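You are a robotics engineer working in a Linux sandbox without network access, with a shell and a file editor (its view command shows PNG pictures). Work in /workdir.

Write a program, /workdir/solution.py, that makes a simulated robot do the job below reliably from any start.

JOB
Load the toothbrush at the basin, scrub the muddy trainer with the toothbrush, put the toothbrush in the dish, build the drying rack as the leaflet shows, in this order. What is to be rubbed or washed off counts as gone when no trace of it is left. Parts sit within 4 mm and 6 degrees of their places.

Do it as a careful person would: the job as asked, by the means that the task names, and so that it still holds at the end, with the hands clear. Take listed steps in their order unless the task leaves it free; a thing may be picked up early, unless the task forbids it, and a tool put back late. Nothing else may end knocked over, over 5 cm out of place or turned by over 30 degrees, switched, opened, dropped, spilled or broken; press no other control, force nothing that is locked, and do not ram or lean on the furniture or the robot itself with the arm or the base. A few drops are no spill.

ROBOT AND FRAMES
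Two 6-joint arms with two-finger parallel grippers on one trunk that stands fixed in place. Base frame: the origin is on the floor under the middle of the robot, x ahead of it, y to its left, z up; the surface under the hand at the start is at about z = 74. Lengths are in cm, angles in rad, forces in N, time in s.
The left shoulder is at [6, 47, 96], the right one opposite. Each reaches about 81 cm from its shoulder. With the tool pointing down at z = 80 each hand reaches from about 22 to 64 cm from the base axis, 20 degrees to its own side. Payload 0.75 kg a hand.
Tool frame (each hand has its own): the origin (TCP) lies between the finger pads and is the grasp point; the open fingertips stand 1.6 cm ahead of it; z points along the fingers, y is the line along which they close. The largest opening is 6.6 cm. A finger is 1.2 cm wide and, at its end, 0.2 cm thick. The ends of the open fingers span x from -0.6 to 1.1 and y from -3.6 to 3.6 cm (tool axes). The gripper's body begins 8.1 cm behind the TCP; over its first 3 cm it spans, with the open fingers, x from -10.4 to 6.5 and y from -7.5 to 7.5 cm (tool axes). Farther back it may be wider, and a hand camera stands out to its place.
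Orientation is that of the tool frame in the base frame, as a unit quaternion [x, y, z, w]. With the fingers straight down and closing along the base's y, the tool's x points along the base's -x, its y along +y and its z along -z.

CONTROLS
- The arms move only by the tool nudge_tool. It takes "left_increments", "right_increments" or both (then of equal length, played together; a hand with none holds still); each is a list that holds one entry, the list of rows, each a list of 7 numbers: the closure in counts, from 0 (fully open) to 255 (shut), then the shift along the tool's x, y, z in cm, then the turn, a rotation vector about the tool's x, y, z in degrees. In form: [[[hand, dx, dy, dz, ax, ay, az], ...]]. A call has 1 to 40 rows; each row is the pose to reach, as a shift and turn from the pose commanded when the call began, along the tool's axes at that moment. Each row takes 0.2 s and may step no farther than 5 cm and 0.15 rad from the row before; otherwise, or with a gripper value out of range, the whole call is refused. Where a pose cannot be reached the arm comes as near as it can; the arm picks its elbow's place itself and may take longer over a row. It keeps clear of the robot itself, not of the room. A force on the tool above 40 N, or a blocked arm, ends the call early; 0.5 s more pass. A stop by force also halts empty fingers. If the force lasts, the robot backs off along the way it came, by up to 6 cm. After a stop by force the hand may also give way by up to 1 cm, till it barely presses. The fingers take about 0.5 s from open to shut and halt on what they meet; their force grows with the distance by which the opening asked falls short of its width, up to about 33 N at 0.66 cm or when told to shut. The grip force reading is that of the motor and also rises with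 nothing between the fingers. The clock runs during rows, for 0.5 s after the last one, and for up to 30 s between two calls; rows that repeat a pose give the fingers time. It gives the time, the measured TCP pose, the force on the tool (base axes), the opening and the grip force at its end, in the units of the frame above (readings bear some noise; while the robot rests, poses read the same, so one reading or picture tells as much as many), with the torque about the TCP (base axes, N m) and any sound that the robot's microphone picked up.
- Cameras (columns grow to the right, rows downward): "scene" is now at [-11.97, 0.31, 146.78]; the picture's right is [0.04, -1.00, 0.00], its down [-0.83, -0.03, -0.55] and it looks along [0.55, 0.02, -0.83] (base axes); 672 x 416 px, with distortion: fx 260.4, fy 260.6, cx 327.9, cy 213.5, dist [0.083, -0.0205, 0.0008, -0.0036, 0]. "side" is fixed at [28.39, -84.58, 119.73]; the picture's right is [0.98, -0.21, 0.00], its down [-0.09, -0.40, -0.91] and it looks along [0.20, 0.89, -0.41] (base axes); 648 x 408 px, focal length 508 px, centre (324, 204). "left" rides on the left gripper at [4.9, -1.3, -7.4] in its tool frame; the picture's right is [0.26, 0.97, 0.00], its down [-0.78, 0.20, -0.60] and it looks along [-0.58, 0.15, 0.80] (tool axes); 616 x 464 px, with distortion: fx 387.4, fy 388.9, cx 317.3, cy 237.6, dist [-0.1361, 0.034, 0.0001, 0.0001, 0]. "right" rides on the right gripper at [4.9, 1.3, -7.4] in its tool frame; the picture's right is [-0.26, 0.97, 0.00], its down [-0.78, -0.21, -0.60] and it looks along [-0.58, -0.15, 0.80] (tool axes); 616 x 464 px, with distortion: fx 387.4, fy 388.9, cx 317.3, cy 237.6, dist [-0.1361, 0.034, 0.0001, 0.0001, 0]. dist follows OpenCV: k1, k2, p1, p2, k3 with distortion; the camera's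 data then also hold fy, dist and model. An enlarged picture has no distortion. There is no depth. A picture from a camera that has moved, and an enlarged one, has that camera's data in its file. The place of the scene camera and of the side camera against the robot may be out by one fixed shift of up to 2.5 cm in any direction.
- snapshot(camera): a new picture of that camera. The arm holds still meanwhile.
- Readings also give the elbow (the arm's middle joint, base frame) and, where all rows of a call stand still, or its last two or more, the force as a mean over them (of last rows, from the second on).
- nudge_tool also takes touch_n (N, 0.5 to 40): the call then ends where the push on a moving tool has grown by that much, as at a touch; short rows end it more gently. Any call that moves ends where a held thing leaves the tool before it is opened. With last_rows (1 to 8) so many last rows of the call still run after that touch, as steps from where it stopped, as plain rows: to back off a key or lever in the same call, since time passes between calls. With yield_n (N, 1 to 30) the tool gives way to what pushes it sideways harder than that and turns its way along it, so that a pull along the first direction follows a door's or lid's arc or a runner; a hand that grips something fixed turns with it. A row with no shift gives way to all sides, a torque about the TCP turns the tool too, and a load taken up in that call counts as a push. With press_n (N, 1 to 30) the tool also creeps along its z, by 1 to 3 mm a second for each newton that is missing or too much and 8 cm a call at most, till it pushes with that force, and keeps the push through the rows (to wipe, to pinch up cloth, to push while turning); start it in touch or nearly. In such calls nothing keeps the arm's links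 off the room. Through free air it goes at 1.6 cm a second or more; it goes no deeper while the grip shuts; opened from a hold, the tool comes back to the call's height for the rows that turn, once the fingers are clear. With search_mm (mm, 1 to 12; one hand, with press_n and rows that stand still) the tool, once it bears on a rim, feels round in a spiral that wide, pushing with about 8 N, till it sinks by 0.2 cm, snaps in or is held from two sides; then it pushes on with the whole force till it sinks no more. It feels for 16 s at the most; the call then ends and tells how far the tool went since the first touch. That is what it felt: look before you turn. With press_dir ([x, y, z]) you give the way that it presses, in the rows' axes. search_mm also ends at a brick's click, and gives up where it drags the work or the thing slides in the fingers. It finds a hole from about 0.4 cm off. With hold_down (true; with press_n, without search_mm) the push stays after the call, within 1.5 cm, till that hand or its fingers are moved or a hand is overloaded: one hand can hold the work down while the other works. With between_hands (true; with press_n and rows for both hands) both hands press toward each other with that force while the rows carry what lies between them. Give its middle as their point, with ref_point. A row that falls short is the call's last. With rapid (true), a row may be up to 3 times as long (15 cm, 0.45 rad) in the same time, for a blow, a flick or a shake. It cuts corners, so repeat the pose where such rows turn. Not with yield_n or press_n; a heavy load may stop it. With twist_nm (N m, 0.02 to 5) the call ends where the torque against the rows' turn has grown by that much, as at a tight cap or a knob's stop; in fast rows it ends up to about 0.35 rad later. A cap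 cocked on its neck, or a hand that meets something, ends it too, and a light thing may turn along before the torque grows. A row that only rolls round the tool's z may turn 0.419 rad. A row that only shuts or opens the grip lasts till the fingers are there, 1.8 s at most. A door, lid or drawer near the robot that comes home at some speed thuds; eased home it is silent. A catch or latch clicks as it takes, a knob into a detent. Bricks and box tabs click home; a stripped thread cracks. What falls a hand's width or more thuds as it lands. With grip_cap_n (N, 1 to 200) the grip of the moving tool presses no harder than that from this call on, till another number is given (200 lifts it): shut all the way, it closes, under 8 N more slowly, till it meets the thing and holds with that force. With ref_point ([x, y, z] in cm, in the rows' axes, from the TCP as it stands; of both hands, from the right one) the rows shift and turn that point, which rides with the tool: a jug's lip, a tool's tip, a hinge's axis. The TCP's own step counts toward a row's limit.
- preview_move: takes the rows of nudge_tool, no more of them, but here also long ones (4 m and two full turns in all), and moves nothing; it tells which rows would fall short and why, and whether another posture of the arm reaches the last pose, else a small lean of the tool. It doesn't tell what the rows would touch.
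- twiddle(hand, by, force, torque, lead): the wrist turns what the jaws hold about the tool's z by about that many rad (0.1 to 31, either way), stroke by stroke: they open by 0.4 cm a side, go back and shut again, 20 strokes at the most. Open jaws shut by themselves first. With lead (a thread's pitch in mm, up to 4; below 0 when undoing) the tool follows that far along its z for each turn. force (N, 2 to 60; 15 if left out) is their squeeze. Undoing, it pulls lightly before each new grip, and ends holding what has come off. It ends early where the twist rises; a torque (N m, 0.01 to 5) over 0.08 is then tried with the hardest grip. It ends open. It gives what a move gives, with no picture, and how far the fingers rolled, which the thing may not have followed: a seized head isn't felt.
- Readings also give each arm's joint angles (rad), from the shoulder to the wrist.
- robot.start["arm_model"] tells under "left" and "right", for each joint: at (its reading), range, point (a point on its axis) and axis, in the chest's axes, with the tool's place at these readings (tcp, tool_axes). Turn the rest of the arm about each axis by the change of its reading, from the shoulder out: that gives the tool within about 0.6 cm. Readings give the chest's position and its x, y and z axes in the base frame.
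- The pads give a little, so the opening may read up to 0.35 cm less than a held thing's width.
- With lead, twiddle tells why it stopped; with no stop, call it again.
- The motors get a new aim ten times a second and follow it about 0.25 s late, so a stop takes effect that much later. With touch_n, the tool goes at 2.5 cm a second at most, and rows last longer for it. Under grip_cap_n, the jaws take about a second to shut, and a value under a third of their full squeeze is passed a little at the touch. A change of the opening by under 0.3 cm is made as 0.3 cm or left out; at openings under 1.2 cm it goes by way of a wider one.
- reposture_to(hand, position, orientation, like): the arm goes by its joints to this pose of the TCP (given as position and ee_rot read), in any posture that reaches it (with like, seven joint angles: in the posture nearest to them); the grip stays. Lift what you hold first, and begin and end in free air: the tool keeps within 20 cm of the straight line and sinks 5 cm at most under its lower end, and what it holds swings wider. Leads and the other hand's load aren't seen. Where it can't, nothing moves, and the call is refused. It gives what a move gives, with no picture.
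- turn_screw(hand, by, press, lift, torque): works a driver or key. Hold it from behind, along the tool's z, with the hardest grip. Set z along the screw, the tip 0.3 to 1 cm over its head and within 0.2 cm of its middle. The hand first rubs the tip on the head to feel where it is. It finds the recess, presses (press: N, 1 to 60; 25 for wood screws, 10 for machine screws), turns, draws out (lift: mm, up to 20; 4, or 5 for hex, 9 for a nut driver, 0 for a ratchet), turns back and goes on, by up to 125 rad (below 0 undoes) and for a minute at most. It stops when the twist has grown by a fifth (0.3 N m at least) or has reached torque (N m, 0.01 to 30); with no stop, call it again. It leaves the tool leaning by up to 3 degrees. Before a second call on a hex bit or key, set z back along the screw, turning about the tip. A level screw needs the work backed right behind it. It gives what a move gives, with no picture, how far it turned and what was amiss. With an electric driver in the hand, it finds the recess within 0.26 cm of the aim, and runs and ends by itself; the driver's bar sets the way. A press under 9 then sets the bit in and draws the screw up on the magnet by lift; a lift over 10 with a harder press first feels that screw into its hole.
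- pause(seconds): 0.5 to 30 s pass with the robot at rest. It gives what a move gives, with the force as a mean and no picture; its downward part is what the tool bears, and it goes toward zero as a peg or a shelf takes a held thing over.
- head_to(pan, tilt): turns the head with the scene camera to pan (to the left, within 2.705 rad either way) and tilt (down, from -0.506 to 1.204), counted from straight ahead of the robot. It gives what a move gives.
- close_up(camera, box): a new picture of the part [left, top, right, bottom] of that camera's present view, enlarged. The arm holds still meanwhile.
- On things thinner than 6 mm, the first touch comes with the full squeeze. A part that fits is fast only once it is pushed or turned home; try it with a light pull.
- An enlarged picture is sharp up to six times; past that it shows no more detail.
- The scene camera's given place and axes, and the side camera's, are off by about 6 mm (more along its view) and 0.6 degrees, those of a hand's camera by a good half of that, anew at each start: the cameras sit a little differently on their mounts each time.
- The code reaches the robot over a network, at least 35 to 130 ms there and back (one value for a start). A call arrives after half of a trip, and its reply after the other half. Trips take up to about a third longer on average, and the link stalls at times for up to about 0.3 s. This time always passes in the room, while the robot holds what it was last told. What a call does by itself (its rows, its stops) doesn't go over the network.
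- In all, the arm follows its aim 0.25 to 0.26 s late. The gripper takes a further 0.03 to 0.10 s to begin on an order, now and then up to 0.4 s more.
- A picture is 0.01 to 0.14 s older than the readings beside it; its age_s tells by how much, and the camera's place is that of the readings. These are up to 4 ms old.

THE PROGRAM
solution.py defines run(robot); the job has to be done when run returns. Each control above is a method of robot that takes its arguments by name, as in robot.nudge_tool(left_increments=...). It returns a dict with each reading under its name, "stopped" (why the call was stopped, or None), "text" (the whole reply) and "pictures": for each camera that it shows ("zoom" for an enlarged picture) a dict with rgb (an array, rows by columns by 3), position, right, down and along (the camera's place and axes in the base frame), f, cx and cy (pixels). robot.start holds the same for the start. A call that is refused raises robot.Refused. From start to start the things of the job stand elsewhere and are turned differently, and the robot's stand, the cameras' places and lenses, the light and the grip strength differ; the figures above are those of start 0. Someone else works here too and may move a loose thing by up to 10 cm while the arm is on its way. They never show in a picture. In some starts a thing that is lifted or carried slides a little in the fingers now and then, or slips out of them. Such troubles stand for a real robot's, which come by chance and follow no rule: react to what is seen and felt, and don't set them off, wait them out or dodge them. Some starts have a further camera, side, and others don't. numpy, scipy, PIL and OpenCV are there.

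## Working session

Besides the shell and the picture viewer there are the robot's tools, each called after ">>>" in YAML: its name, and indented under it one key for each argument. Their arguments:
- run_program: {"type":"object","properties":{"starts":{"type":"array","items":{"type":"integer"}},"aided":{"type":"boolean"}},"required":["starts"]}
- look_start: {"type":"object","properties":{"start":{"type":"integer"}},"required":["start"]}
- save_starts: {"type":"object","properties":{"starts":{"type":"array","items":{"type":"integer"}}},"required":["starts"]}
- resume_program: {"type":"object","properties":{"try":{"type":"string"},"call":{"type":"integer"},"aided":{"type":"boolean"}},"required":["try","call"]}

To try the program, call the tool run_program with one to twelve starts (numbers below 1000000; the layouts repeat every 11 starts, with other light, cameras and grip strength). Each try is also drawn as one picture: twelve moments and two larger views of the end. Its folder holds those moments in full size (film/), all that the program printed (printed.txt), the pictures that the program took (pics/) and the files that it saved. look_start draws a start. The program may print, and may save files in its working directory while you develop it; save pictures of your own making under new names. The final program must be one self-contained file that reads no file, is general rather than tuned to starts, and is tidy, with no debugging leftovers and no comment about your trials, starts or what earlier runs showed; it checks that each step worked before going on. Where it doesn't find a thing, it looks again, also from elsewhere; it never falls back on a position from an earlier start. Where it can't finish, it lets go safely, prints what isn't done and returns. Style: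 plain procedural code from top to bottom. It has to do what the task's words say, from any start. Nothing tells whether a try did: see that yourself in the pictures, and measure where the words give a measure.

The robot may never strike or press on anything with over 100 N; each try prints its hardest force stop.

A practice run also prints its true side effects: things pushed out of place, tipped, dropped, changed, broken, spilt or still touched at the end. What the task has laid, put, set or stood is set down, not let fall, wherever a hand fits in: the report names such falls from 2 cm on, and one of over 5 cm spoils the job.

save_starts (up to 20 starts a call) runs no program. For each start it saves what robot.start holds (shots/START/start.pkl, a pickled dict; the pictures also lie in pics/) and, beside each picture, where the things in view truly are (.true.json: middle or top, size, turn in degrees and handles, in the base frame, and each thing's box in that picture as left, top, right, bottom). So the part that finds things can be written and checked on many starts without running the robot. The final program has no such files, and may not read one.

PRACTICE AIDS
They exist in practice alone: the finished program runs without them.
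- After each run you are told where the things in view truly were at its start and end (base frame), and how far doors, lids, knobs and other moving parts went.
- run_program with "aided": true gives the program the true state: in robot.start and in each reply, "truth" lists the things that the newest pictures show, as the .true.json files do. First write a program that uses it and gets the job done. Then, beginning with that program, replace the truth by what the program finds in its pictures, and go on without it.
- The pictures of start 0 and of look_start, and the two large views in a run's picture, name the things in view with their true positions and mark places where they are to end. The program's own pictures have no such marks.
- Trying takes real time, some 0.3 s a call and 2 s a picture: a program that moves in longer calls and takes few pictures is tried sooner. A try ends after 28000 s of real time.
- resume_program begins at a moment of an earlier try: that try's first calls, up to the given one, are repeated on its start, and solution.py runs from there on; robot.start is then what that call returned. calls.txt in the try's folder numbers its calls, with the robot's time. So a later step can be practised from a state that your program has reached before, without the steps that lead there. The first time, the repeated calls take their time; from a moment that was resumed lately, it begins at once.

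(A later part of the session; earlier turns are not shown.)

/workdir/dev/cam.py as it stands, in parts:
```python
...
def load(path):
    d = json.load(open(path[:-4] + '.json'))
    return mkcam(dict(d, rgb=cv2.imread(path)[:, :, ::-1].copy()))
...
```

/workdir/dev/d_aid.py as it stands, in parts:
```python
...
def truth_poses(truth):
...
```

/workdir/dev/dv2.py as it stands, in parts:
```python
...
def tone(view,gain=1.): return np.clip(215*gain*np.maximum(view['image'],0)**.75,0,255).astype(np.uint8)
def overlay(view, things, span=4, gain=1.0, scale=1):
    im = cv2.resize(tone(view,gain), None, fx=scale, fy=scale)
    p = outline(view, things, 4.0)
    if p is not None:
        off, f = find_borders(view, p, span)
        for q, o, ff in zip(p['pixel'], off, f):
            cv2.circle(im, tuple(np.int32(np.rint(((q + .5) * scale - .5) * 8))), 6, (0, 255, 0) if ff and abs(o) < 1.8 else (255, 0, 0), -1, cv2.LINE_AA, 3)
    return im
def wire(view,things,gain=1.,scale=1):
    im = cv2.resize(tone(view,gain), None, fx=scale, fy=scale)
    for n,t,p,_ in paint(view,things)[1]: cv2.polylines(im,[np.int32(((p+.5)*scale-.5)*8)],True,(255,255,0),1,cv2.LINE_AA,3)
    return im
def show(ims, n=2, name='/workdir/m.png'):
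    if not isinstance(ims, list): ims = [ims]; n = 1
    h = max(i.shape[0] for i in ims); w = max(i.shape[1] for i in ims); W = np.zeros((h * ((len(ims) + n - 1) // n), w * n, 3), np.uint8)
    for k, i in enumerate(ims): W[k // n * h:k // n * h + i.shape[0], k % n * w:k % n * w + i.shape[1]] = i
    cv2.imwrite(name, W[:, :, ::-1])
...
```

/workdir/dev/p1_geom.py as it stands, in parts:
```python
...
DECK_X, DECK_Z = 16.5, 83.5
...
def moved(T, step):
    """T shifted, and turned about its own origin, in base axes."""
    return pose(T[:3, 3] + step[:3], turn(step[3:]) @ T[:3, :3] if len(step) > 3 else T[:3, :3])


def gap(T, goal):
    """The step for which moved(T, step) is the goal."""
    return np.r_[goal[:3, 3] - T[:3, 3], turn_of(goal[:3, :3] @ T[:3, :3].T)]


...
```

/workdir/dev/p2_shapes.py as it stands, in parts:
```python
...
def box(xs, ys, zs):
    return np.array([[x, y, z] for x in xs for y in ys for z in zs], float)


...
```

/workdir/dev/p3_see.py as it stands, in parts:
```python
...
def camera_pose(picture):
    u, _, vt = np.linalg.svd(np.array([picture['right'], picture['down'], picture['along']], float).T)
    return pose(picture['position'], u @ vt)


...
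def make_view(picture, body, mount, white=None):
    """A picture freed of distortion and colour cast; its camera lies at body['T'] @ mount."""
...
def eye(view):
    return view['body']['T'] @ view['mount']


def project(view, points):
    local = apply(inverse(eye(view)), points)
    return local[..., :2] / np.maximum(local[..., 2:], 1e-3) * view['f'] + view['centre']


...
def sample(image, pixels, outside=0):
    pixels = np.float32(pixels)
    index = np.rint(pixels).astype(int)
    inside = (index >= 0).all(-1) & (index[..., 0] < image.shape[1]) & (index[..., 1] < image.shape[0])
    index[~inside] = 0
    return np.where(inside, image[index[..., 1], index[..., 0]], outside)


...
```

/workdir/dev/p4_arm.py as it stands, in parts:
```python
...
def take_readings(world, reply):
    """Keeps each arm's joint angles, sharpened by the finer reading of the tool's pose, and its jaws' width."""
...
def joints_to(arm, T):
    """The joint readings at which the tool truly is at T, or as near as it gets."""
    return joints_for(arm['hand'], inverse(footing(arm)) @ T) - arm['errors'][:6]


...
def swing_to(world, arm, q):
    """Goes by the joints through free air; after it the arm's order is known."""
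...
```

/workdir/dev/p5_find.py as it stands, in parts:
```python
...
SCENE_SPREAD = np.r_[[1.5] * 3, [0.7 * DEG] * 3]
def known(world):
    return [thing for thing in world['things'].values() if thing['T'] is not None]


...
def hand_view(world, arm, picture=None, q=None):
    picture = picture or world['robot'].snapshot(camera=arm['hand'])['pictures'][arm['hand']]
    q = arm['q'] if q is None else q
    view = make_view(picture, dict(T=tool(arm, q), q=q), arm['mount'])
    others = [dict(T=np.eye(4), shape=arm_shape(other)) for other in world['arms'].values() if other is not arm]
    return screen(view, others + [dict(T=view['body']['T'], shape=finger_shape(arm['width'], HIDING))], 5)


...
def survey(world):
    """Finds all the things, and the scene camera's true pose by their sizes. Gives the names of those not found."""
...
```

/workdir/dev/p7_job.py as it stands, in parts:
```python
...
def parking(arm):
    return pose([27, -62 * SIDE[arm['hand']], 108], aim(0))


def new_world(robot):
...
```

```bash
cd /workdir/dev; cat p5_find.py p6_plan.py p7_job.py
```

```text
# ---------------------------------------------------------------- finding the things

# Colours against the table's white: the logarithms of red over green, of blue over green and of green.
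COLOURS = ((TEAL, (-.65, .01, -.42)), (TEAL, (-.9, .02, -.8)), (TEAL, (-.4, .01, -.3)), (WOOD, (.17, -.33, -.45)),
           (CLOTH, (-.3, .33, -1)), (CLOTH, (-.15, .15, -1.15)), (RED, (.55, -.12, -.88)), (RED, (.3, -.05, -.7)),
           (YELLOW, (.16, -1.1, -.26)), (GREEN, (-.66, -.39, -.6)), (GREEN, (-.35, -.25, -.45)),
           (SOLE, (-.12, .01, -1.1)), (GREY, (-.07, .06, -.5)), (GREY, (-.08, .08, -.8)), (PLAIN, (0, 0, 0)),
           (PLAIN, (0, -.04, -.35)), (PLAIN, (0, -.1, -.7)), (PLAIN, (0, 0, -1.2)), (PLAIN, (0, 0, -1.9)),
           (PLAIN, (-.2, -.15, -.35)))


def new_things():
    """Each thing's kind, shape and the pose in which it lies about, over its own spot of the table."""
    flat = np.eye(4)
    lying = pose([0, 0, 0.6], rx(np.pi / 2)) @ pose([0, 0, -8.25])
    table = (('tray', 'tray', tray_shape(), flat), ('basin', 'basin', basin_shape(), flat),
             ('dish', 'dish', dish_shape(), flat), ('toothbrush', 'brush', brush_shape(), pose([0, 0, 2.03])),
             ('left trainer', 'trainer', trainer_shape(1), flat), ('right trainer', 'trainer', trainer_shape(-1), flat),
             ('frame1', 'frame', frame_shape(), lying), ('frame2', 'frame', frame_shape(), lying),
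             ('rail1', 'rail', rail_shape(), pose([0, 0, 0.9])), ('rail2', 'rail', rail_shape(), pose([0, 0, 0.9])),
             ('left insole', 'insole', insole_shape(1), pose([0, 0, 1.6])),
             ('right insole', 'insole', insole_shape(-1), pose([0, 0, 1.6])))
    return {name: dict(name=name, kind=kind, shape=shape, lying=rest, T=None) for name, kind, shape, rest in table}


def plan_view(views, scale=4.0):
    """The pictures of one camera as if it looked straight down, so that a thing looks alike wherever it lies."""
    place = eye(views[0])[:3, 3]
    plan = dict(body=dict(T=pose(place, np.array([[0, -1.0, 0], [-1, 0, 0], [0, 0, -1]]))), mount=np.eye(4),
                f=np.full(2, scale * (place[2] - TABLE)), centre=scale * np.array([85 - place[1], 98 - place[0]]))
    size = (int(82 * scale), int(165 * scale))
    ground = on_level(plan, np.mgrid[:size[0], :size[1]][::-1].transpose(1, 2, 0), TABLE).reshape(*size, 3)
    plan['image'], plan['valid'] = np.ones((*size, 3), np.float32), np.zeros(size, bool)
    for view in views:
        pixels = np.float32(project(view, ground))
        valid = sample(view['valid'], pixels, False)
        plan['image'][valid] = cv2.remap(view['image'], pixels[..., 0], pixels[..., 1], cv2.INTER_LINEAR)[valid]
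        plan['valid'] |= valid
    plan['valid'] &= ground[..., 0] > DECK_X + (DECK_X - place[0]) * (DECK_Z - TABLE) / (place[2] - DECK_Z) + 1
    plan['image'] /= np.median(plan['image'][plan['valid'] & (np.abs(ground[..., 1]) < 55)
                                             & (plan['image'].min(-1) > 0.8)], axis=0)
    white = plan['valid'] & (plan['image'].min(-1) > 0.72) & (np.ptp(plan['image'], axis=-1) < 0.07)
    patches, _ = ndimage.label(ndimage.binary_opening(white, iterations=3))
    areas = np.bincount(patches.ravel())
    top = np.argwhere((patches > 0) & (areas[patches] > 0.1 * areas[1:].max(initial=0)))
    plan['valid'][:, :max(top[:, 1].min(initial=size[1]) - 4, 0)] = False
    plan['valid'][:, top[:, 1].max(initial=0) + 4:] = False
    return plan


def likeness(view):
    """For each tint, how like it each pixel is, from -1 to 1; 0 where the picture tells nothing."""
    logs = np.log(np.maximum(view['image'], 0) + 0.02)
    colours = np.stack([logs[..., 0] - logs[..., 1], logs[..., 2] - logs[..., 1], logs[..., 1] * 0.3], -1)
    far = np.stack([np.linalg.norm(colours - np.float32(colour) * (1, 1, 0.3), axis=-1) for _, colour in COLOURS])
    tints = np.array([tint for tint, _ in COLOURS])
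    return {tint: np.float32(np.clip((far[tints != tint].min(0) - far[tints == tint].min(0)) / 0.05, -1, 1)
                             * view['valid']) for tint in set(tints) - {PLAIN}}


def match(plan, maps, thing, T, reach):
    """How well the thing, turned as at T, fits the plan at best within so many cm of T, and its pose there."""
    scale = plan['f'][0] / (eye(plan)[2, 3] - TABLE)
    corners = project(plan, apply(T, np.concatenate([piece[2] for piece in thing['shape']])))
    low, high = np.int32(corners.min(0) - 1.5 * scale), np.int32(corners.max(0) + 1.5 * scale)
    window = dict(plan, centre=plan['centre'] - low, valid=np.ones((high - low)[::-1], bool))
    labels, total = paint(window, [dict(thing, T=T)])[0], 0
    labels[labels == LIT] = GREY
    slack = int(reach * scale)
    for tint in set(np.unique(labels)) & set(maps):
        inside = np.uint8(labels == tint)
        around = cv2.dilate(inside, np.ones((int(scale) * 2 + 1,) * 2, np.uint8)) * (labels < 0)
        template = np.float32(inside - 0.4 * around * inside.sum() / max(around.sum(), 1))
        area = cv2.warpAffine(maps[tint], np.float32([[1, 0, slack - low[0]], [0, 1, slack - low[1]]]),
                              tuple((high - low + 2 * slack).tolist()), flags=cv2.INTER_NEAREST)
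        total = total + cv2.matchTemplate(area, template, cv2.TM_CCORR)
    row, column = np.unravel_index(total.argmax(), total.shape)
    shift = np.array([slack - row, slack - column, 0]) / scale * (eye(plan)[2, 3] - T[2, 3]) / (eye(plan)[2, 3] - TABLE)
    return total.max() / np.isin(labels, list(maps)).sum() / 1.4, moved(T, shift)


def spot(plan, maps, thing, near=(50, 0), reach=70):
    """Searches the plan for the thing lying about. Gives how well it fits, up to 1, and its pose."""
    rough = dict(plan, f=plan['f'] / 2, centre=(plan['centre'] - 0.5) / 2)
    small = {tint: cv2.resize(plane, None, fx=0.5, fy=0.5, interpolation=cv2.INTER_AREA) for tint, plane in maps.items()}
    period = dict(basin=1, tray=90, dish=180, rail=180).get(thing['kind'], 360)
    found = [match(rough, small, thing, pose([*near, TABLE], rz(yaw * DEG)) @ thing['lying'], reach)
             for yaw in np.arange(0, period, 6) - period // 2]
    found = [match(plan, maps, thing, T, 5) for _, T in sorted(found, key=lambda pair: -pair[0])[:6]]
    T = max(found, key=lambda pair: pair[0])[1]
    return max((match(plan, maps, thing, moved(T, [0, 0, 0, 0, 0, yaw * DEG]), 1.5) for yaw in range(-5, 6)),
               key=lambda pair: pair[0])


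def strike_out(plan, maps, things):
    """Takes what these things cover out of the maps."""
    covered = cv2.dilate(np.uint8(paint(plan, things)[0] >= 0), np.ones((3, 3), np.uint8)) > 0
    for plane in maps.values():
        plane[covered] = np.minimum(plane[covered], -0.3)


def roughly(view, things, body, cover):
    """Brings a body, known to that covariance, to where the things' colours fall on those of the picture."""
    labels, pieces = paint(view, things)
    random, maps = np.random.default_rng(0), likeness(view)
    places, tints = [], []
    for number, tint, pixels, corners in pieces:
        if tint in maps and (body is view['body'] or body is things[number]):
            count = int(np.sqrt(min(cv2.contourArea(np.float32(pixels)), 40000)) / 3) + 1
            inner = apply(eye(view), random.dirichlet(np.full(len(corners), 1.2 / len(corners)), count) @ corners)
            inner = inner[sample(labels, project(view, inner), -1) == number * len(TINTS) + tint]
            places += list(inner)
            tints += [tint] * len(inner)
    if len(places) < 20:
        return
    chosen = random.permutation(len(places))[:600]
    places, tints = np.array(places)[chosen], np.array(tints)[chosen]
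    centre, mean, spread, camera = body['T'][:3, 3], np.zeros(6), cover, inverse(eye(view))
    for blur in (10, 8, 6, 5, 4, 3, 2, 2):
        steps = random.multivariate_normal(mean, spread, 700)
        turns = Rotation.from_rotvec(steps[:, 3:]).as_matrix()
        if body is view['body']:
            trial = (places - centre - steps[:, None, :3]) @ turns + centre
        else:
            trial = (places - centre) @ turns.transpose(0, 2, 1) + centre + steps[:, None, :3]
        local = apply(camera, trial)
        pixels = local[..., :2] / np.maximum(local[..., 2:], 1) * view['f'] + view['centre']
        score = sum(sample(cv2.GaussianBlur(maps[tint], (0, 0), blur), pixels[:, tints == tint], -0.2).sum(1)
                    for tint in set(tints)) / len(places)
        score -= 0.002 * np.einsum('ni,ij,nj->n', steps, np.linalg.inv(cover), steps)
        best = steps[np.argsort(-score)[:40]]
        mean, spread = best.mean(0), 1.3 * np.cov(best.T) + 0.001 * cover
    body['T'] = moved(body['T'], mean)


# ---------------------------------------------------------------- looking

ON_TABLE = np.array([1, 1, 0, 0, 0, 4 * DEG])
SCENE_SPREAD = np.r_[[1.5] * 3, [0.7 * DEG] * 3]


def known(world):
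    return [thing for thing in world['things'].values() if thing['T'] is not None]


def corners_of(thing, T=None):
    return apply(thing['T'] if T is None else T, np.concatenate([piece[2] for piece in thing['shape']]))


def arm_shape(arm):
    """The whole arm as pieces in the base frame."""
    T, places = tool(arm), apply(footing(arm), chain(arm['hand'], arm['q'] + arm['errors'][:6])[1])
    ball = np.r_[box(*[(-2.8, 2.8)] * 3), 4.3 * np.eye(3), -4.3 * np.eye(3)]
    links = [np.r_[a + ball * size, b + ball] for a, b, size in ((places[1] - (0, 0, 8), places[1], 2),
                                                                 (places[1], places[2], 1.2), (*places[2:4], 1.5))]
    return [(3, HIDING, points) for points in links + [
        apply(T, piece[2]) for piece in hand_shape() + finger_shape(arm['width'], HIDING)]]


def screen(view, shapes, margin):
    """Marks what these shapes hide, and so many pixels around it, as unseen."""
    hidden = np.uint8(paint(view, shapes)[0] >= 0)
    view['valid'] = view['valid'] & (cv2.dilate(hidden, np.ones((2 * margin + 1,) * 2, np.uint8)) == 0)
    return view


def scene_view(world, points=None):
    """The scene camera's picture; of the given points, an enlarged one."""
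    scene, robot = world['scene'], world['robot']
    if points is None:
        picture = robot.snapshot(camera='scene')['pictures']['scene']
    else:
        lens = scene['lens']
        K = np.array([[lens['f'], 0, lens['cx']], [0, lens.get('fy', lens['f']), lens['cy']], [0, 0, 1]])
        pixels = cv2.projectPoints(apply(inverse(scene['T']), points), np.zeros(3), np.zeros(3), K,
                                   np.array(lens.get('dist', np.zeros(5)), float))[0][:, 0]
        size = np.array(lens['rgb'].shape[1::-1], float)
        half = size * np.clip(((np.ptp(pixels, axis=0) + 10) / size).max(), 1 / 6, 1) / 2
        middle = np.clip((pixels.min(0) + pixels.max(0)) / 2, half, size - half)
        picture = robot.close_up(camera='scene', box=np.r_[middle - half, middle + half].tolist())['pictures']['zoom']
    view = make_view(picture, scene, np.eye(4))
    deck = dict(T=np.eye(4), shape=[(3, HIDING, box((0, DECK_X), (-70, 70), [DECK_Z]))])
    arms = [dict(T=np.eye(4), shape=arm_shape(arm)) for arm in world['arms'].values()]
    return screen(view, arms + [deck], int(view['f'][0] / 200))


def hand_view(world, arm, picture=None, q=None):
    picture = picture or world['robot'].snapshot(camera=arm['hand'])['pictures'][arm['hand']]
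    q = arm['q'] if q is None else q
    view = make_view(picture, dict(T=tool(arm, q), q=q), arm['mount'])
    others = [dict(T=np.eye(4), shape=arm_shape(other)) for other in world['arms'].values() if other is not arm]
    return screen(view, others + [dict(T=view['body']['T'], shape=finger_shape(arm['width'], HIDING))], 5)


def spans_for(view, spread):
    """Search widths in pixels, from one that covers this spread of a hand's pose down to the finest."""
    widest = np.clip(3 * view['f'][0] * (spread[:3].max() / 20 + spread[3:].max()), 6, 24)
    return [span for span in (24, 16, 10, 6, 4, 3) if span <= widest * 1.3]


def localise(world, arm, view):
    """Finds the hand's true pose from the things in its picture and learns from it. Tells whether they fitted."""
    body, things = view['body'], known(world)
    body['T'] = tool(arm, body['q'])
    A = error_terms(arm, body['q'])
    cover = A @ arm['cover'] @ A.T + np.diag(np.r_[[0.15] * 3, [0.3 * DEG] * 3] ** 2)
    spread = np.sqrt(np.diag(cover))
    if spread[:3].max() > 0.6:
        roughly(view, things, body, cover)
    steady = [thing for thing in things if thing is not arm['held']]
    spans = spans_for(view, spread)
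    fit([view], things, [(body, spread)], spans[:-2], only=[thing for thing in steady if thing['kind'] != 'tray'])
    result = fit([view], things, [(body, np.r_[[1] * 3, [2 * DEG] * 3])], (6, 4, 3), only=steady)
    seen = result['seen'] * [thing is not arm['held'] for thing in things]
    note('localise', arm['hand'], gap(tool(arm, body['q']), body['T']) * [1, 1, 1, 57, 57, 57], seen.sum(), seen @ result['share'] / (seen.sum() + 1))
    if seen.sum() < 500 or seen @ result['share'] < 0.7 * seen.sum():
        body['T'] = tool(arm, body['q'])
        return False
    arm['looks'].append(dict(q=body['q'], T=body['T'], cover=result['cover']))
    calibrate(arm)
    return True


def survey(world):
    """Finds all the things, and the scene camera's true pose by their sizes. Gives the names of those not found."""
    things, scene = world['things'], world['scene']
    plan = plan_view([scene_view(world)])
    maps = likeness(plan)
    for thing in things.values():
        score, thing['T'] = spot(plan, maps, thing)
        strike_out(plan, maps, [thing])
        if score < 0.2:
            thing['T'] = None
    found = known(world)
    views = [scene_view(world, corners_of(thing)) for thing in found]
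    fit(views, found, [(thing, ON_TABLE) for thing in found if thing['kind'] != 'tray'], (20, 14, 8))
    for kind in ('trainer', 'insole'):
        pair = [thing for thing in found if thing['kind'] == kind]
        own = [view for view, thing in zip(views, found) if thing['kind'] == kind]
        poses = max((refitted(own, pair, order) for order in ([T['T'] for T in pair], [T['T'] for T in pair[::-1]])),
                    key=lambda trial: trial[0])[1]
        for thing, T in zip(pair, poses):
            thing['T'] = T
    free = [(thing, ON_TABLE) for thing in found if thing['kind'] != 'tray'] + [(scene, SCENE_SPREAD)]
    fit(views, found, free, (12, 8, 5), only=[thing for thing, _ in free])
    if things['tray']['T'] is not None:
        seat_tray(views[:1], things['tray'])
    result = fit(views, found, [(thing, ON_TABLE) for thing in found] + [(scene, SCENE_SPREAD)], (5, 4, 3, 3))
    note('survey', result['share'])
    for thing, share in zip(found, result['share']):
        if share < 0.55:
            thing['T'] = None
    return [name for name, thing in things.items() if thing['T'] is None]


def refitted(views, things, poses):
    """How well the things fit from these poses on, and where they end."""
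    trial = [dict(thing, T=T) for thing, T in zip(things, poses)]
    if not trial:
        return 0, []
    result = fit(views, trial, [(thing, ON_TABLE) for thing in trial], (12, 8, 5, 3, 2))
    note('refit', result['share'])
    return result['share'].mean(), [thing['T'] for thing in trial]


def seat_tray(views, tray):
    """The tray's ribs repeat and its outline is square, so it is fitted from several poses."""
    starts = [tray['T'] @ pose([x, 0, 0], rz(yaw)) for yaw in (0, np.pi / 2) for x in (0, -0.8, 0.8)]
    T = max((refitted(views, [tray], [T]) for T in starts), key=lambda trial: trial[0])[1][0]
    tray['T'] = T if T[0, 0] > 0 else T @ pose(R=rz(np.pi))


# ---------------------------------------------------------------- keeping clear

CELL, GRID_LOW, GRID_SIZE = 0.25, np.array([-20.0, -100.0]), (520, 800)


def cells(points):
    return (np.asarray(points)[..., :2] - GRID_LOW) / CELL


def skin(shape, spacing):
    """Points spread along the edges and over the faces of a shape's pieces."""
    points = []
    for _, _, corners in shape:
        for a, b, c in corners[ConvexHull(corners, qhull_options='QJ').simplices]:
            count = int(max(length(b - a), length(c - a), length(c - b)) / spacing * 1.5) + 1
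            i, j = np.nonzero(np.add.outer(*[np.arange(count + 1)] * 2) <= count)
            points.append(a + np.outer(i, b - a) / count + np.outer(j, c - a) / count)
    points = np.concatenate(points)
    return points[np.unique(np.rint(points / spacing), axis=0, return_index=True)[1]]


BODY_SKIN = skin(hand_shape(), 1.5)
FINGER_SKIN = skin(finger_shape(0, HIDING)[2:], 0.45)


def heights(world, without=(), margin=0.25):
    """A map of how high things stand, each widened by the margin."""
    pieces = [box((-20, DECK_X), (-70, 70), [DECK_Z])]
    pieces += [np.c_[ring(11) + shoulder(hand)[:2], np.full(16, 103)] for hand in SIDE] + world['fixtures']
    for thing in known(world):
        if not any(thing is other for other in without):
            pieces += [apply(thing['T'], piece[2]) for piece in thing['shape']]
    top = np.full(GRID_SIZE, TABLE, np.float32)
    for piece in sorted(pieces, key=lambda points: points[:, 2].max()):
        hull = cv2.convexHull(np.int32(np.rint(cells(piece)[:, ::-1] * 8)))
        cv2.fillConvexPoly(top, hull, float(piece[:, 2].max()), shift=3)
    size = 2 * int(margin / CELL) + 1
    return cv2.dilate(top, cv2.getStructuringElement(cv2.MORPH_ELLIPSE, (size, size)))


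def above(top, points):
    """How far the lowest of the points is over the map."""
    return float((points[..., 2] - sample(top, cells(points)[..., ::-1], TABLE)).min())


def finger_points(opening):
    one = FINGER_SKIN + (0, opening / 2, 0)
    return np.r_[one, one * (1, -1, 1)]


def arm_points(arm, q):
    """The gripper's body and the underside of the forearm, in the base frame."""
    T, places, _ = chain(arm['hand'], q + arm['errors'][:6])
    fore = np.linspace(places[2], places[3], 12)[:, None] + box((-2.5, 2.5), (-2.5, 2.5), [-3.8])
    return apply(footing(arm), np.r_[apply(T, BODY_SKIN), fore.reshape(-1, 3)])


def load_points(arm):
    """The fingers and what they hold, in the tool's frame."""
    points = finger_points(arm['opening'] if arm['held'] is None else arm['width'])[::3]
    if arm['held']:
        points = np.r_[points, apply(inverse(arm['grasp']), arm['held']['skin'])]
    return points


def within_reach(arm, T):
    """T, drawn toward the shoulder as far as the arm needs."""
    own = inverse(footing(arm)) @ T
    way = own[:3, 3] - own[:3, 2] * WRIST_TO_TCP - shoulder(arm['hand'])
    return moved(T, -way / length(way) * max(0, length(way) - MOST_STRETCH + 0.5))


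def route(world, arm, goal):
    """A way by the joints to the goal, as low as keeps clear of everything; None where there is none."""
    top, load, start = heights(world, [arm['held']], 1.5), load_points(arm), tool(arm)
    other = next(other for other in world['arms'].values() if other is not arm)
    other = cKDTree(np.r_[arm_points(other, other['q']), apply(tool(other), load_points(other))])
    best, best_room = None, 0.2
    for level in (0, *range(78, 122, 3)):
        ends = [within_reach(arm, raised(T, max(level - T[2, 3], 0))) for T in (start, goal)]
        a, b = (np.clip(joints_to(arm, T), LOWEST, HIGHEST) for T in ends)
        across = np.linspace(a, b, int(max(np.abs(b - a).max() / 0.06, length(gap(*ends)[:3]) / 1.5)) + 2)
        room = np.inf
        for q in across:
            points = np.r_[arm_points(arm, q), apply(tool(arm, q), load)]
            room = min(room, above(top, points), other.query(points[::4], distance_upper_bound=9)[0].min() - 3)
            if room < best_room:
                break
        else:
            rise = line(arm, ends[0]) if level > start[2, 3] else []
            best_room, best = room, (rise, list(across), line(arm, goal, ends[1]))
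            if room > 2:
                break
    return best and [np.clip(q, LOWEST, HIGHEST) for part in best for q in part]


def travel(world, arm, goal, pace=3.0):
    path = route(world, arm, goal)
    if path is None:
        raise Trouble('no clear way for the %s arm' % arm['hand'])
    return follow(world, arm, path, pace)


# ---------------------------------------------------------------- getting ready

def parking(arm):
    return pose([27, -62 * SIDE[arm['hand']], 108], aim(0))


def new_world(robot):
    picture = robot.start['pictures']['scene']
    world = dict(robot=robot, things=new_things(), fixtures=[], scene=dict(T=camera_pose(picture), lens=picture),
                 arms={hand: new_arm(hand, robot.start) for hand in SIDE})
    for thing in world['things'].values():
        thing['skin'] = skin(thing['shape'], 1.0 if thing['kind'] in ('trainer', 'insole', 'tray', 'basin') else 0.5)
    take_readings(world, robot.start)
    return world


def lookouts(world, arm):
    """Poses high over the things, unlike each other, from which the hand's camera sees many of them."""
    random, top = np.random.default_rng(0), heights(world, margin=5)
    marks = np.concatenate([apply(thing['T'], thing['skin'][np.linspace(0, len(thing['skin']) - 1, 12).astype(int)])
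                            for thing in known(world)])
    found = []
    while len(found) < 300:
        place = random.uniform([26, -55, 90], [58, 55, 102])
        T = pose(place, aim(*random.uniform([-70, -25, -25], [70, 25, 25]) + [35 * SIDE[arm['hand']], 0, 0]))
        if ease(arm, T) > 0.6 and above(top, apply(T, np.r_[BODY_SKIN, FINGER_SKIN])) > 7:
            local = apply(inverse(T @ arm['mount']), marks)
            x, y = (local[:, :2] / np.maximum(local[:, 2:], 1e-3)).T
            found.append((((np.abs(x) < 0.7) & (y > -0.55) & (y < 0.1) & (local[:, 2] < 45)).sum(), T))
    found = [T for _, T in sorted(found, key=lambda pair: -pair[0])[:150]]
    chosen = found[:1]
    while len(chosen) < 6:
        chosen.append(max(found, key=lambda T: min(
            length((joints_to(arm, T) - joints_to(arm, other)) * (2, 2, 1.5, 1, 1, 0.4)) for other in chosen)))
    return chosen


def learn_arm(world, arm):
    """Looks at the things from several poses, to learn where the hand's camera and the tool truly are."""
    pictures = []
    for T in lookouts(world, arm):
        swing_to(world, arm, joints_to(arm, T))
        pictures.append((world['robot'].snapshot(camera=arm['hand'])['pictures'][arm['hand']], arm['q']))
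    swing_to(world, arm, joints_to(arm, parking(arm)))
    mount = dict(T=arm['mount'])
    fingers = dict(T=np.eye(4), shape=[piece for piece in finger_shape(arm['width'], BLACK)])
    result = fit([make_view(picture, mount, np.eye(4)) for picture, _ in pictures], [fingers],
                 [(mount, np.r_[[0.3] * 3, [0.25 * DEG] * 3])], (30, 20, 12, 6, 3, 3))
    note('mount', gap(arm['mount'], mount['T']), result['share'])
    arm['mount'] = mount['T']
    views = [hand_view(world, arm, picture, q) for picture, q in pictures]
    for _ in range(2):
        views = [view for view in views if not localise(world, arm, view)]
    note('errors', arm['errors'] * np.r_[[57] * 6, 1, 1, 1, 57, 57])
    if len(arm['looks']) < 3:
        raise Trouble("the %s hand's camera doesn't see the things" % arm['hand'])


def get_ready(world):
    for arm in world['arms'].values():
        swing_to(world, arm, joints_to(arm, parking(arm)))
    missing = survey(world)
    if missing:
        raise Trouble('not found: ' + ', '.join(missing))
    for arm in world['arms'].values():
        learn_arm(world, arm)
```

```bash
cd /workdir/dev; cat d_aid.py t_ready.py dv2.py; cat t_spot.py; ls ../runs/010_start5 ../runs/010_start5/pics; cat ../runs/010_start5/notes.txt; ls ../shots/0 ../shots/0/pics
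```

```text
# ---- development aids
import pickle, time
np.set_printoptions(precision=2, suppress=True, linewidth=200)
def truth_poses(truth):
    out = {}; seen = set()
    for t in truth:
        n = t['name']
        if 'centre' not in t or 'yaw' not in t or (n, tuple(t['centre'])) in seen: continue
        seen.add((n, tuple(t['centre']))); c = np.array(t['centre']); a = t['yaw'] * DEG; g = np.r_[c[:2], TABLE]
        if n == 'rack tray': out['tray'] = pose(g, rz(a + np.pi / 2))
        if n == 'side frame': out['frame' + '12'['frame1' in out]] = pose(c, rz(a - np.pi / 2) @ rx(np.pi / 2)) @ pose([0, 0, -8.25])
        if n == 'cross rail': out['rail' + '12'['rail1' in out]] = pose(c, rz(a + np.pi / 2))
        if 'washed insole' in n: out[n.split()[0] + ' insole'] = pose(c, rz(a)) @ pose([4.85, -(.3 if 'left' in n else -.3), -.2])
        if 'trainer' in n: out['left trainer' if 'washed' in n else 'right trainer'] = pose(g, rz(a))
        if n == 'toothbrush': out['toothbrush'] = pose(c + [0, 0, .03], rz(a))
        if n == 'basin': out['basin'] = pose(g)
        if n == 'dish': out['dish'] = pose(g, rz(a + np.pi / 2))
    return out
NOTES = []
def note(*a):
    line_ = ' '.join(('%.2f' % x if isinstance(x, float) else str(x)) for x in a)
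    NOTES.append(line_)
    with open('notes.txt', 'a') as f: f.write(line_ + '\n')
class Spy:
    """records every call for offline replay"""
    def __init__(self, robot):
        self.r = robot; self.start = robot.start; self.Refused = robot.Refused; self.log = [('start', {}, dict(robot.start))]; self.truth = robot.start.get('truth')
    def __getattr__(self, n):
        f = getattr(self.r, n)
        def g(**k):
            r = f(**k); self.log.append((n, k, dict(r))); self.last = r; return r
        return g
    def dump(self): pickle.dump(self.log, open('log.pkl', 'wb'))
def save_world(world, name):
    pickle.dump({k: v for k, v in world.items() if k != 'robot'}, open(name + '.pkl', 'wb'))
    note('saved', name, 'after call', len(world['robot'].log) - 1)

def run(robot):
    robot = Spy(robot)
    try:
        world = new_world(robot)
        get_ready(world)
        save_world(world, 'ready')
    except Trouble as e: print('TROUBLE', e)
    finally: robot.dump()
import pickle,json,glob,sys,time
for f in ('p1_geom.py','p2_shapes.py','p3_see.py','p4_arm.py','p5_find.py','p6_plan.py','p7_job.py','d_aid.py'):
    try: src=open('/workdir/dev/'+f).read()
    except FileNotFoundError: continue
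    exec(compile(src,f,'exec'))
np.set_printoptions(precision=2, suppress=True, linewidth=200)
def tone(view,gain=1.): return np.clip(215*gain*np.maximum(view['image'],0)**.75,0,255).astype(np.uint8)
def overlay(view, things, span=4, gain=1.0, scale=1):
    im = cv2.resize(tone(view,gain), None, fx=scale, fy=scale)
    p = outline(view, things, 4.0)
    if p is not None:
        off, f = find_borders(view, p, span)
        for q, o, ff in zip(p['pixel'], off, f):
            cv2.circle(im, tuple(np.int32(np.rint(((q + .5) * scale - .5) * 8))), 6, (0, 255, 0) if ff and abs(o) < 1.8 else (255, 0, 0), -1, cv2.LINE_AA, 3)
    return im
def wire(view,things,gain=1.,scale=1):
    im = cv2.resize(tone(view,gain), None, fx=scale, fy=scale)
    for n,t,p,_ in paint(view,things)[1]: cv2.polylines(im,[np.int32(((p+.5)*scale-.5)*8)],True,(255,255,0),1,cv2.LINE_AA,3)
    return im
def show(ims, n=2, name='/workdir/m.png'):
    if not isinstance(ims, list): ims = [ims]; n = 1
    h = max(i.shape[0] for i in ims); w = max(i.shape[1] for i in ims); W = np.zeros((h * ((len(ims) + n - 1) // n), w * n, 3), np.uint8)
    for k, i in enumerate(ims): W[k // n * h:k // n * h + i.shape[0], k % n * w:k % n * w + i.shape[1]] = i
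    cv2.imwrite(name, W[:, :, ::-1])
def read_pose(r, h): return pose(r[h + '_position'], Rotation.from_quat(r[h + '_ee_rot']).as_matrix())
from colstat import *
ims=[]
for s in sorted(map(int,os.listdir('../shots'))):
    st,P=load_shot(s); p=st['pictures']['scene']; body=dict(T=camera_pose(p)); v=make_view(p,body,np.eye(4))
    arms=[dict(T=read_pose(st,h),shape=[(3,HIDING,p*1.1) for _,_,p in hand_shape()+finger_shape(6.6,HIDING)]) for h in SIDE]
    v['valid']&=paint(v,arms)[0]<0
    t0=time.time(); pl=plan_view([v]); maps=likeness(pl); th=new_things(); o=[]
    for n,t in th.items():
        sc,T=spot(pl,maps,t); t['T']=T; strike_out(pl,maps,[t])
        c=[(length(apply(T,[0,0,8 if t['kind']=='frame' else 0])-apply(P[m],[0,0,8 if t['kind']=='frame' else 0])),m) for m in P if th[m]['kind']==t['kind']]
        d,m=min(c) if c else (-1,n); a=(heading(T)-heading(P[m]))/DEG if c else 0; per=dict(basin=1,tray=90,dish=180,rail=180).get(t['kind'],360)
        o.append('%s %.2f/%.1f/%d'%(n[:1]+n[-2:],sc,d,(a+per/2)%per-per/2))
    print(s,'%.1fs'%(time.time()-t0),' '.join(o)); ims.append(wire(pl,list(th.values())))
show(ims[5:],2)
../runs/010_start5:
calls.txt
film
film.png
log.pkl
notes.txt
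pics
printed.txt
solution.py

../runs/010_start5/pics:
000_left.json
000_left.png
000_right.json
000_right.png
000_scene.json
000_scene.png
000_side.json
000_side.png
004_scene.json
004_scene.png
005_zoom.json
005_zoom.png
006_zoom.json
006_zoom.png
007_zoom.json
007_zoom.png
008_zoom.json
008_zoom.png
009_zoom.json
009_zoom.png
010_zoom.json
010_zoom.png
011_zoom.json
011_zoom.png
012_zoom.json
012_zoom.png
013_zoom.json
013_zoom.png
014_zoom.json
014_zoom.png
015_zoom.json
015_zoom.png
016_zoom.json
016_zoom.png
refit [0.54 0.73]
refit [0.4  0.58]
refit [0.82 0.85]
refit [0.33 0.37]
refit [1.]
refit [1.]
refit [0.54]
refit [0.32]
refit [0.34]
refit [0.35]
survey [1.   0.85 0.46 0.95 0.92 0.93 0.93 0.96 1.   0.94 1.   1.  ]
../shots/0:
pics
start.pkl

../shots/0/pics:
000_left.json
000_left.png
000_left.true.json
000_right.json
000_right.png
000_right.true.json
000_scene.json
000_scene.png
000_scene.true.json
000_side.json
000_side.png
000_side.true.json
```

View /workdir/start0/pics/000_scene.png

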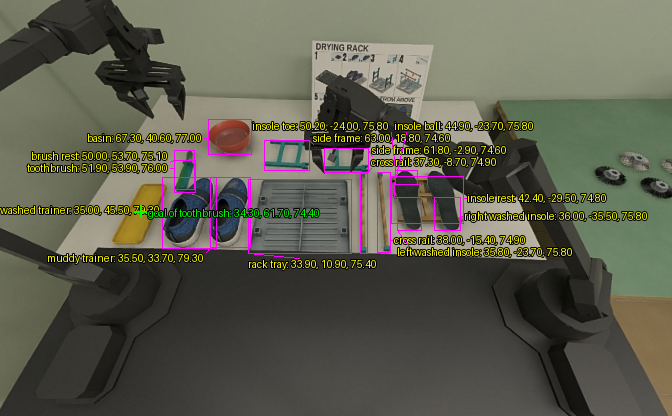

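View /workdir/start0/pics/000_side.png

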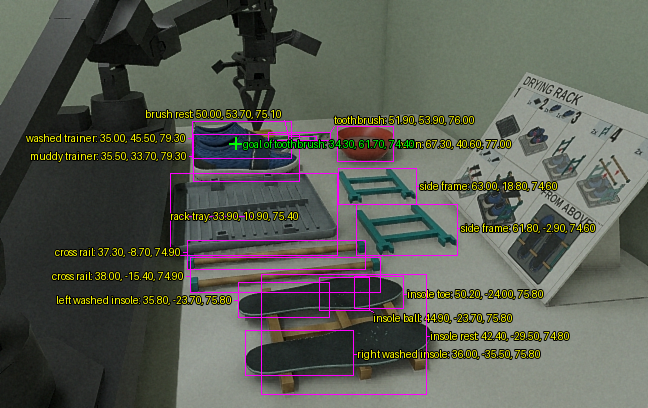

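```bash
cd /workdir/dev; cat > replay.py <<'EOF'
exec(open('/workdir/dev/dv2.py').read())
class Replay:
    class Refused(Exception): pass
    def __init__(s, run):
        s.log0 = pickle.load(open('/workdir/runs/%s/log.pkl' % run, 'rb')); s.start = s.log0[0][2]; s.k = 0; s.log=[0]
    def __getattr__(s, n):
        def g(**k):
            s.k += 1; s.log.append(0)
            name, kw, r = s.log0[s.k]
            assert name == n, (s.k, name, n)
            return r
        return g
def note(*a): print(' '.join(('%.2f' % x if isinstance(x, float) else str(x)) for x in a))
EOF
cat > r1.py <<'EOF'
exec(open('/workdir/dev/replay.py').read())
R=Replay('010_start5'); world=new_world(R)
for arm in world['arms'].values(): swing_to(world, arm, joints_to(arm, parking(arm)))
V=[]
sv=scene_view
def scene_view(*a): V.append(sv(*a)); return V[-1]
f0=fit
def fit(views,things,*a,**k):
    r=f0(views,things,*a,**k)
    global last; last=[dict(t) for t in things]
    return r
print(survey(world))
show([wire(V[0],last),overlay(V[3],last),wire(V[3],last),overlay(V[2],last)],2)
EOF
python3 r1.py; python3 - <<'EOF'
import json,glob
for s in range(11):
    t=json.load(open('/workdir/shots/%d/pics/000_scene.true.json'%s))
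    t=t if isinstance(t,list) else t.get('things',t)
    print(s,' | '.join('%s %.0f,%.0f,%.0f'%(x['name'].replace('washed ','w').replace('side ','').replace('cross ','').replace('rack ',''),x['centre'][0],x['centre'][1],x.get('yaw',0)) for x in t if 'centre' in x and 'ball' not in x['name'] and 'toe' not in x['name'] and 'rest' not in x['name']))
EOF
```

```text
refit [0.54 0.73]
refit [0.4  0.58]
refit [0.82 0.85]
refit [0.33 0.37]
refit [1.]
refit [1.]
refit [0.54]
refit [0.32]
refit [0.34]
refit [0.35]
survey [1.   0.85 0.46 0.95 0.92 0.93 0.93 0.96 1.   0.94 1.   1.  ]
['dish']
0 toothbrush 52,54,5 | basin 67,41,-162 | muddy trainer 36,34,3 | tray 34,11,-89 | frame 63,19,88 | rail 37,-9,-2 | frame 62,-3,92 | rail 38,-15,0 | wtrainer 35,46,0 | left winsole 36,-24,1 | right winsole 36,-36,1
1 toothbrush 58,48,-14 | basin 72,30,-158 | muddy trainer 46,24,5 | tray 40,-0,-89 | frame 65,7,89 | rail 39,-20,-1 | frame 66,-19,87 | rail 41,-25,1 | wtrainer 40,36,0 | left winsole 45,-36,3 | right winsole 46,-48,3 | dish 35,51,-90
2 toothbrush 66,50,18 | basin 65,29,82 | muddy trainer 38,26,-1 | tray 42,4,-90 | frame 68,10,97 | rail 41,-15,-3 | frame 66,-12,89 | rail 40,-21,1 | wtrainer 38,39,4 | left winsole 38,-34,22 | right winsole 42,-45,22 | dish 36,51,-89
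3 toothbrush 60,50,4 | basin 75,34,-52 | muddy trainer 48,27,6 | tray 43,4,-90 | frame 67,10,88 | rail 38,-14,3 | frame 67,-9,90 | rail 42,-21,2 | wtrainer 40,40,-1 | left winsole 33,-32,14 | right winsole 36,-44,14 | dish 36,54,-79
4 toothbrush 60,52,-1 | basin 71,37,155 | muddy trainer 33,31,11 | tray 36,5,-89 | frame 62,15,102 | rail 42,-45,172 | frame 64,-7,85 | rail 36,-14,0 | wtrainer 34,46,-1 | left winsole 31,-22,-1 | right winsole 31,-34,-1 | dish 30,62,-97
5 toothbrush 53,36,-17 | basin 73,21,-34 | muddy trainer 32,14,0 | tray 35,-11,-87 | frame 61,-1,99 | rail 35,-30,0 | frame 63,-21,86 | rail 40,-36,5 | wtrainer 36,26,1 | left winsole 42,-46,8 | right winsole 44,-57,8 | dish 32,38,-90
6 toothbrush 64,51,-22 | basin 77,32,102 | muddy trainer 39,29,1 | tray 39,6,-88 | frame 67,12,90 | rail 38,-14,0 | frame 66,-8,99 | rail 38,-20,-1 | wtrainer 38,41,0 | left winsole 44,-29,-32 | right winsole 38,-39,-32 | dish 36,55,-97
7 toothbrush 55,45,5 | basin 73,29,-94 | muddy trainer 34,22,-2 | tray 35,0,-91 | frame 61,8,101 | rail 36,-18,0 | frame 62,-16,86 | rail 35,-24,0 | wtrainer 40,35,-5 | left winsole 30,-31,-11 | right winsole 28,-43,-11 | dish 31,47,-93
8 toothbrush 63,51,27 | basin 76,32,-11 | muddy trainer 42,29,-3 | tray 42,4,-92 | frame 67,11,90 | rail 41,-14,0 | frame 66,-12,89 | rail 41,-19,0 | wtrainer 40,40,0 | left winsole 28,-27,-7 | right winsole 27,-38,-7
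9 toothbrush 55,46,-17 | basin 63,30,56 | muddy trainer 37,22,-3 | tray 37,-0,-92 | frame 65,6,93 | rail 35,-20,-1 | frame 62,-16,89 | rail 35,-25,0 | wtrainer 33,34,1 | left winsole 30,-35,-2 | right winsole 30,-47,-2 | dish 30,51,-111
10 toothbrush 62,44,-9 | basin 65,30,80 | muddy trainer 37,23,-4 | tray 36,-1,-87 | frame 65,8,90 | rail 36,-19,0 | frame 62,-14,91 | rail 38,-27,0 | wtrainer 37,36,-1 | left winsole 44,-34,-6 | right winsole 43,-46,-6 | dish 30,50,-76
```

View /workdir/m.png

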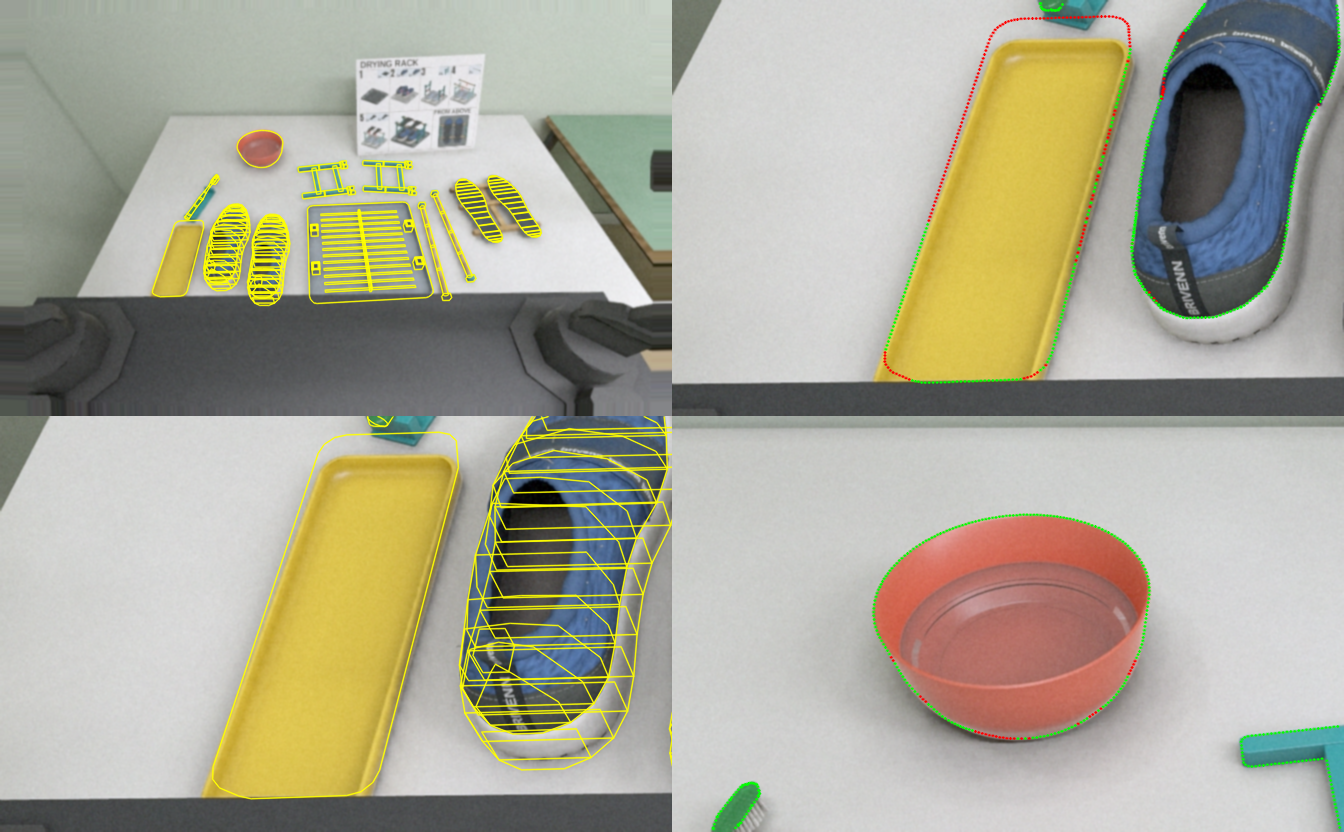

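```bash
cd /workdir/dev; python3 - <<'EOF'
import json
t=json.load(open('/workdir/shots/1/pics/000_scene.true.json'))
t=t if isinstance(t,list) else t.get('things',t)
for x in t: print({k:v for k,v in x.items() if k!='box'})
EOF
cat > r2.py <<'EOF'
exec(open('/workdir/dev/replay.py').read())
note=lambda *a:0
import os
for run in ('010_start0','010_start5','010_start8'):
    R=Replay(run); world=new_world(R)
    for arm in world['arms'].values(): swing_to(world, arm, joints_to(arm, parking(arm)))
    V=[]
    def scene_view2(*a,sv=scene_view): V.append(sv(*a)); return V[-1]
    sv0=scene_view; scene_view=scene_view2
    T0=world['scene']['T'].copy()
    survey(world); scene_view=sv0
    t=json.load(open('/workdir/shots/%s/pics/000_scene.true.json'%run[9:])); P=truth_poses(t if isinstance(t,list) else t['things'])
    d=np.array([gap(P[n],world['things'][n]['T']) for n in ('tray','basin','left trainer','right trainer')])
    xs=np.arange(10,22,.05)
    for ys in (np.arange(-40,-15,1.),np.arange(-15,15,1.),np.arange(15,40,1.)):
        g=box(xs,ys,[DECK_Z]).reshape(len(xs),-1,3); px=np.float32(project(V[0],g))
        pr=np.median(cv2.remap(V[0]['image'].mean(-1),px[...,0],px[...,1],cv2.INTER_LINEAR),axis=1)
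        print(xs[np.argmax(np.diff(ndimage.gaussian_filter1d(pr,3)))].round(2),end=' ')
    print(run,'gauge',d[:,:2].ravel(),'scene moved',gap(T0,world['scene']['T'])*[1,1,1,57,57,57])
EOF
python3 r2.py
```

```text
{'name': 'toothbrush', 'centre': [58.1, 48.2, 76.0], 'size': [18.3, 1.3, 1.5], 'yaw': -14.0, 'tilt': 180, 'foot_top_z': [75.3, 76.8]}
{'name': 'basin', 'centre': [71.8, 30.3, 77.0], 'size': [15.0, 15.0, 6.1], 'yaw': -158.0, 'tilt': 0, 'foot_top_z': [74.0, 80.1]}
{'name': 'muddy trainer', 'centre': [45.7, 23.5, 79.3], 'size': [25.8, 9.5, 10.6], 'yaw': 5.0, 'tilt': 0, 'foot_top_z': [74.0, 84.6]}
{'name': 'dish', 'top': [34.8, 50.7, 74.4], 'size': [7.4, 21.8], 'yaw': -90.0}
{'name': 'rack tray', 'centre': [40.0, -0.5, 75.4], 'size': [30.0, 30.0, 2.8], 'yaw': -89.0, 'tilt': 0, 'foot_top_z': [74.0, 76.8]}
{'name': 'side frame', 'centre': [64.9, 6.9, 74.6], 'size': [1.2, 14.6, 16.5], 'yaw': 89.0, 'tilt': 90, 'foot_top_z': [74.0, 75.2]}
{'name': 'cross rail', 'centre': [38.8, -19.5, 74.9], 'size': [30.4, 1.8, 1.8], 'yaw': -1.0, 'tilt': 0, 'foot_top_z': [74.0, 75.8]}
{'name': 'side frame', 'centre': [66.2, -18.7, 74.6], 'size': [1.2, 14.6, 16.5], 'yaw': 87.0, 'tilt': 90, 'foot_top_z': [74.0, 75.2]}
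{'name': 'cross rail', 'centre': [41.2, -25.3, 74.9], 'size': [30.4, 1.8, 1.8], 'yaw': 1.0, 'tilt': 0, 'foot_top_z': [74.0, 75.8]}
{'name': 'washed trainer', 'centre': [40.0, 35.5, 79.3], 'size': [25.8, 9.5, 10.6], 'yaw': 0.0, 'tilt': 0, 'foot_top_z': [74.0, 84.6]}
{'name': 'left washed insole', 'centre': [44.9, -35.8, 75.8], 'size': [12.5, 6.6, 0.4], 'yaw': 3.0, 'tilt': 0, 'foot_top_z': [75.6, 76.0]}
{'name': 'right washed insole', 'centre': [45.5, -47.6, 75.8], 'size': [12.5, 6.6, 0.4], 'yaw': 3.0, 'tilt': 0, 'foot_top_z': [75.6, 76.0]}
{'name': 'dish', 'centre': [34.8, 50.7, 74.8], 'size': [8.0, 22.5, 1.6], 'yaw': -90.0, 'tilt': 0, 'foot_top_z': [74.0, 75.6]}
{'name': 'insole ball', 'centre': [53.9, -35.5, 75.8], 'moves': 'turns', 'axis': [0.06, -1.0, 0.0], 'pivot': [51.1, -35.7, 75.8], 'now': -0.0, 'shut_open': [-50.0, 65.0]}
{'name': 'brush rest', 'centre': [56.2, 48.6, 75.1], 'size': [3.0, 13.0, 2.2], 'yaw': -104.0, 'tilt': 0, 'foot_top_z': [74.0, 76.2]}
{'name': 'insole toe', 'centre': [59.2, -35.5, 75.8], 'moves': 'turns', 'axis': [0.06, -1.0, 0.0], 'pivot': [56.6, -35.3, 75.8], 'now': 0.0, 'shut_open': [-50.0, 65.0]}
17.85 17.75 17.7 010_start0 gauge [-0.02 -0.74 -0.08 -0.58  0.05 -0.72  0.03 -0.68] scene moved [ 0.42 -0.88 -1.15  0.59 -0.22  0.2 ]
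19.05 19.25 19.6 010_start5 gauge [ 1.47  0.08  1.8  -0.29  1.93  0.06  1.9   0.1 ] scene moved [ 0.91  0.52 -1.01 -0.3   0.03 -0.15]
19.7 19.7 19.7 010_start8 gauge [ 2.02 -0.03  2.   -0.04  2.1  -0.06  2.12 -0.03] scene moved [ 1.39 -1.07 -1.34  0.73  0.16  0.22]
```

```bash
cd /workdir/dev; cat > r3.py <<'EOF'
exec(open('/workdir/dev/replay.py').read())
W=pickle.load(open('../runs/010_start0/ready.pkl','rb')); log=pickle.load(open('../runs/010_start0/log.pkl','rb'))
ims=[]
def deck(v,g=1.6):
    im=tone(v,g)
    for (x,z),c in (((17.7,83.5),(255,0,0)),((15.5,88.2),(0,255,0)),((19.5,79.6),(0,255,255))):
        for p in project(v,box([x],np.arange(-70,70,2.),[z])): 
            if np.abs(p).max()<2000: cv2.circle(im,tuple(np.int32(p)),1,c,-1)
    return im
p=log[0][2]['pictures']['side']; v=make_view(p,dict(T=camera_pose(p)),np.eye(4)); v['body']['T']=moved(v['body']['T'],[.42,-.88,-1.15]); fit([v],known(W),[(v['body'],SCENE_SPREAD)],(16,12,8,5,3)); ims.append(deck(v))
for i,(n,k,r) in enumerate(log):
    if n=='reposture_to': take_readings(W,r)
    if n=='snapshot' and k['camera']!='scene':
        v=hand_view(W,W['arms'][k['camera']],r['pictures'][k['camera']])
        px=project(v,box([17.7],np.arange(-50,50,2.),[83.5])); c=sample(v['valid'],px,False).sum()
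        if c>4 and len(ims)<4: ims.append(deck(v))
show(ims,2)
EOF
python3 r3.py
```

```text
(no output)
```

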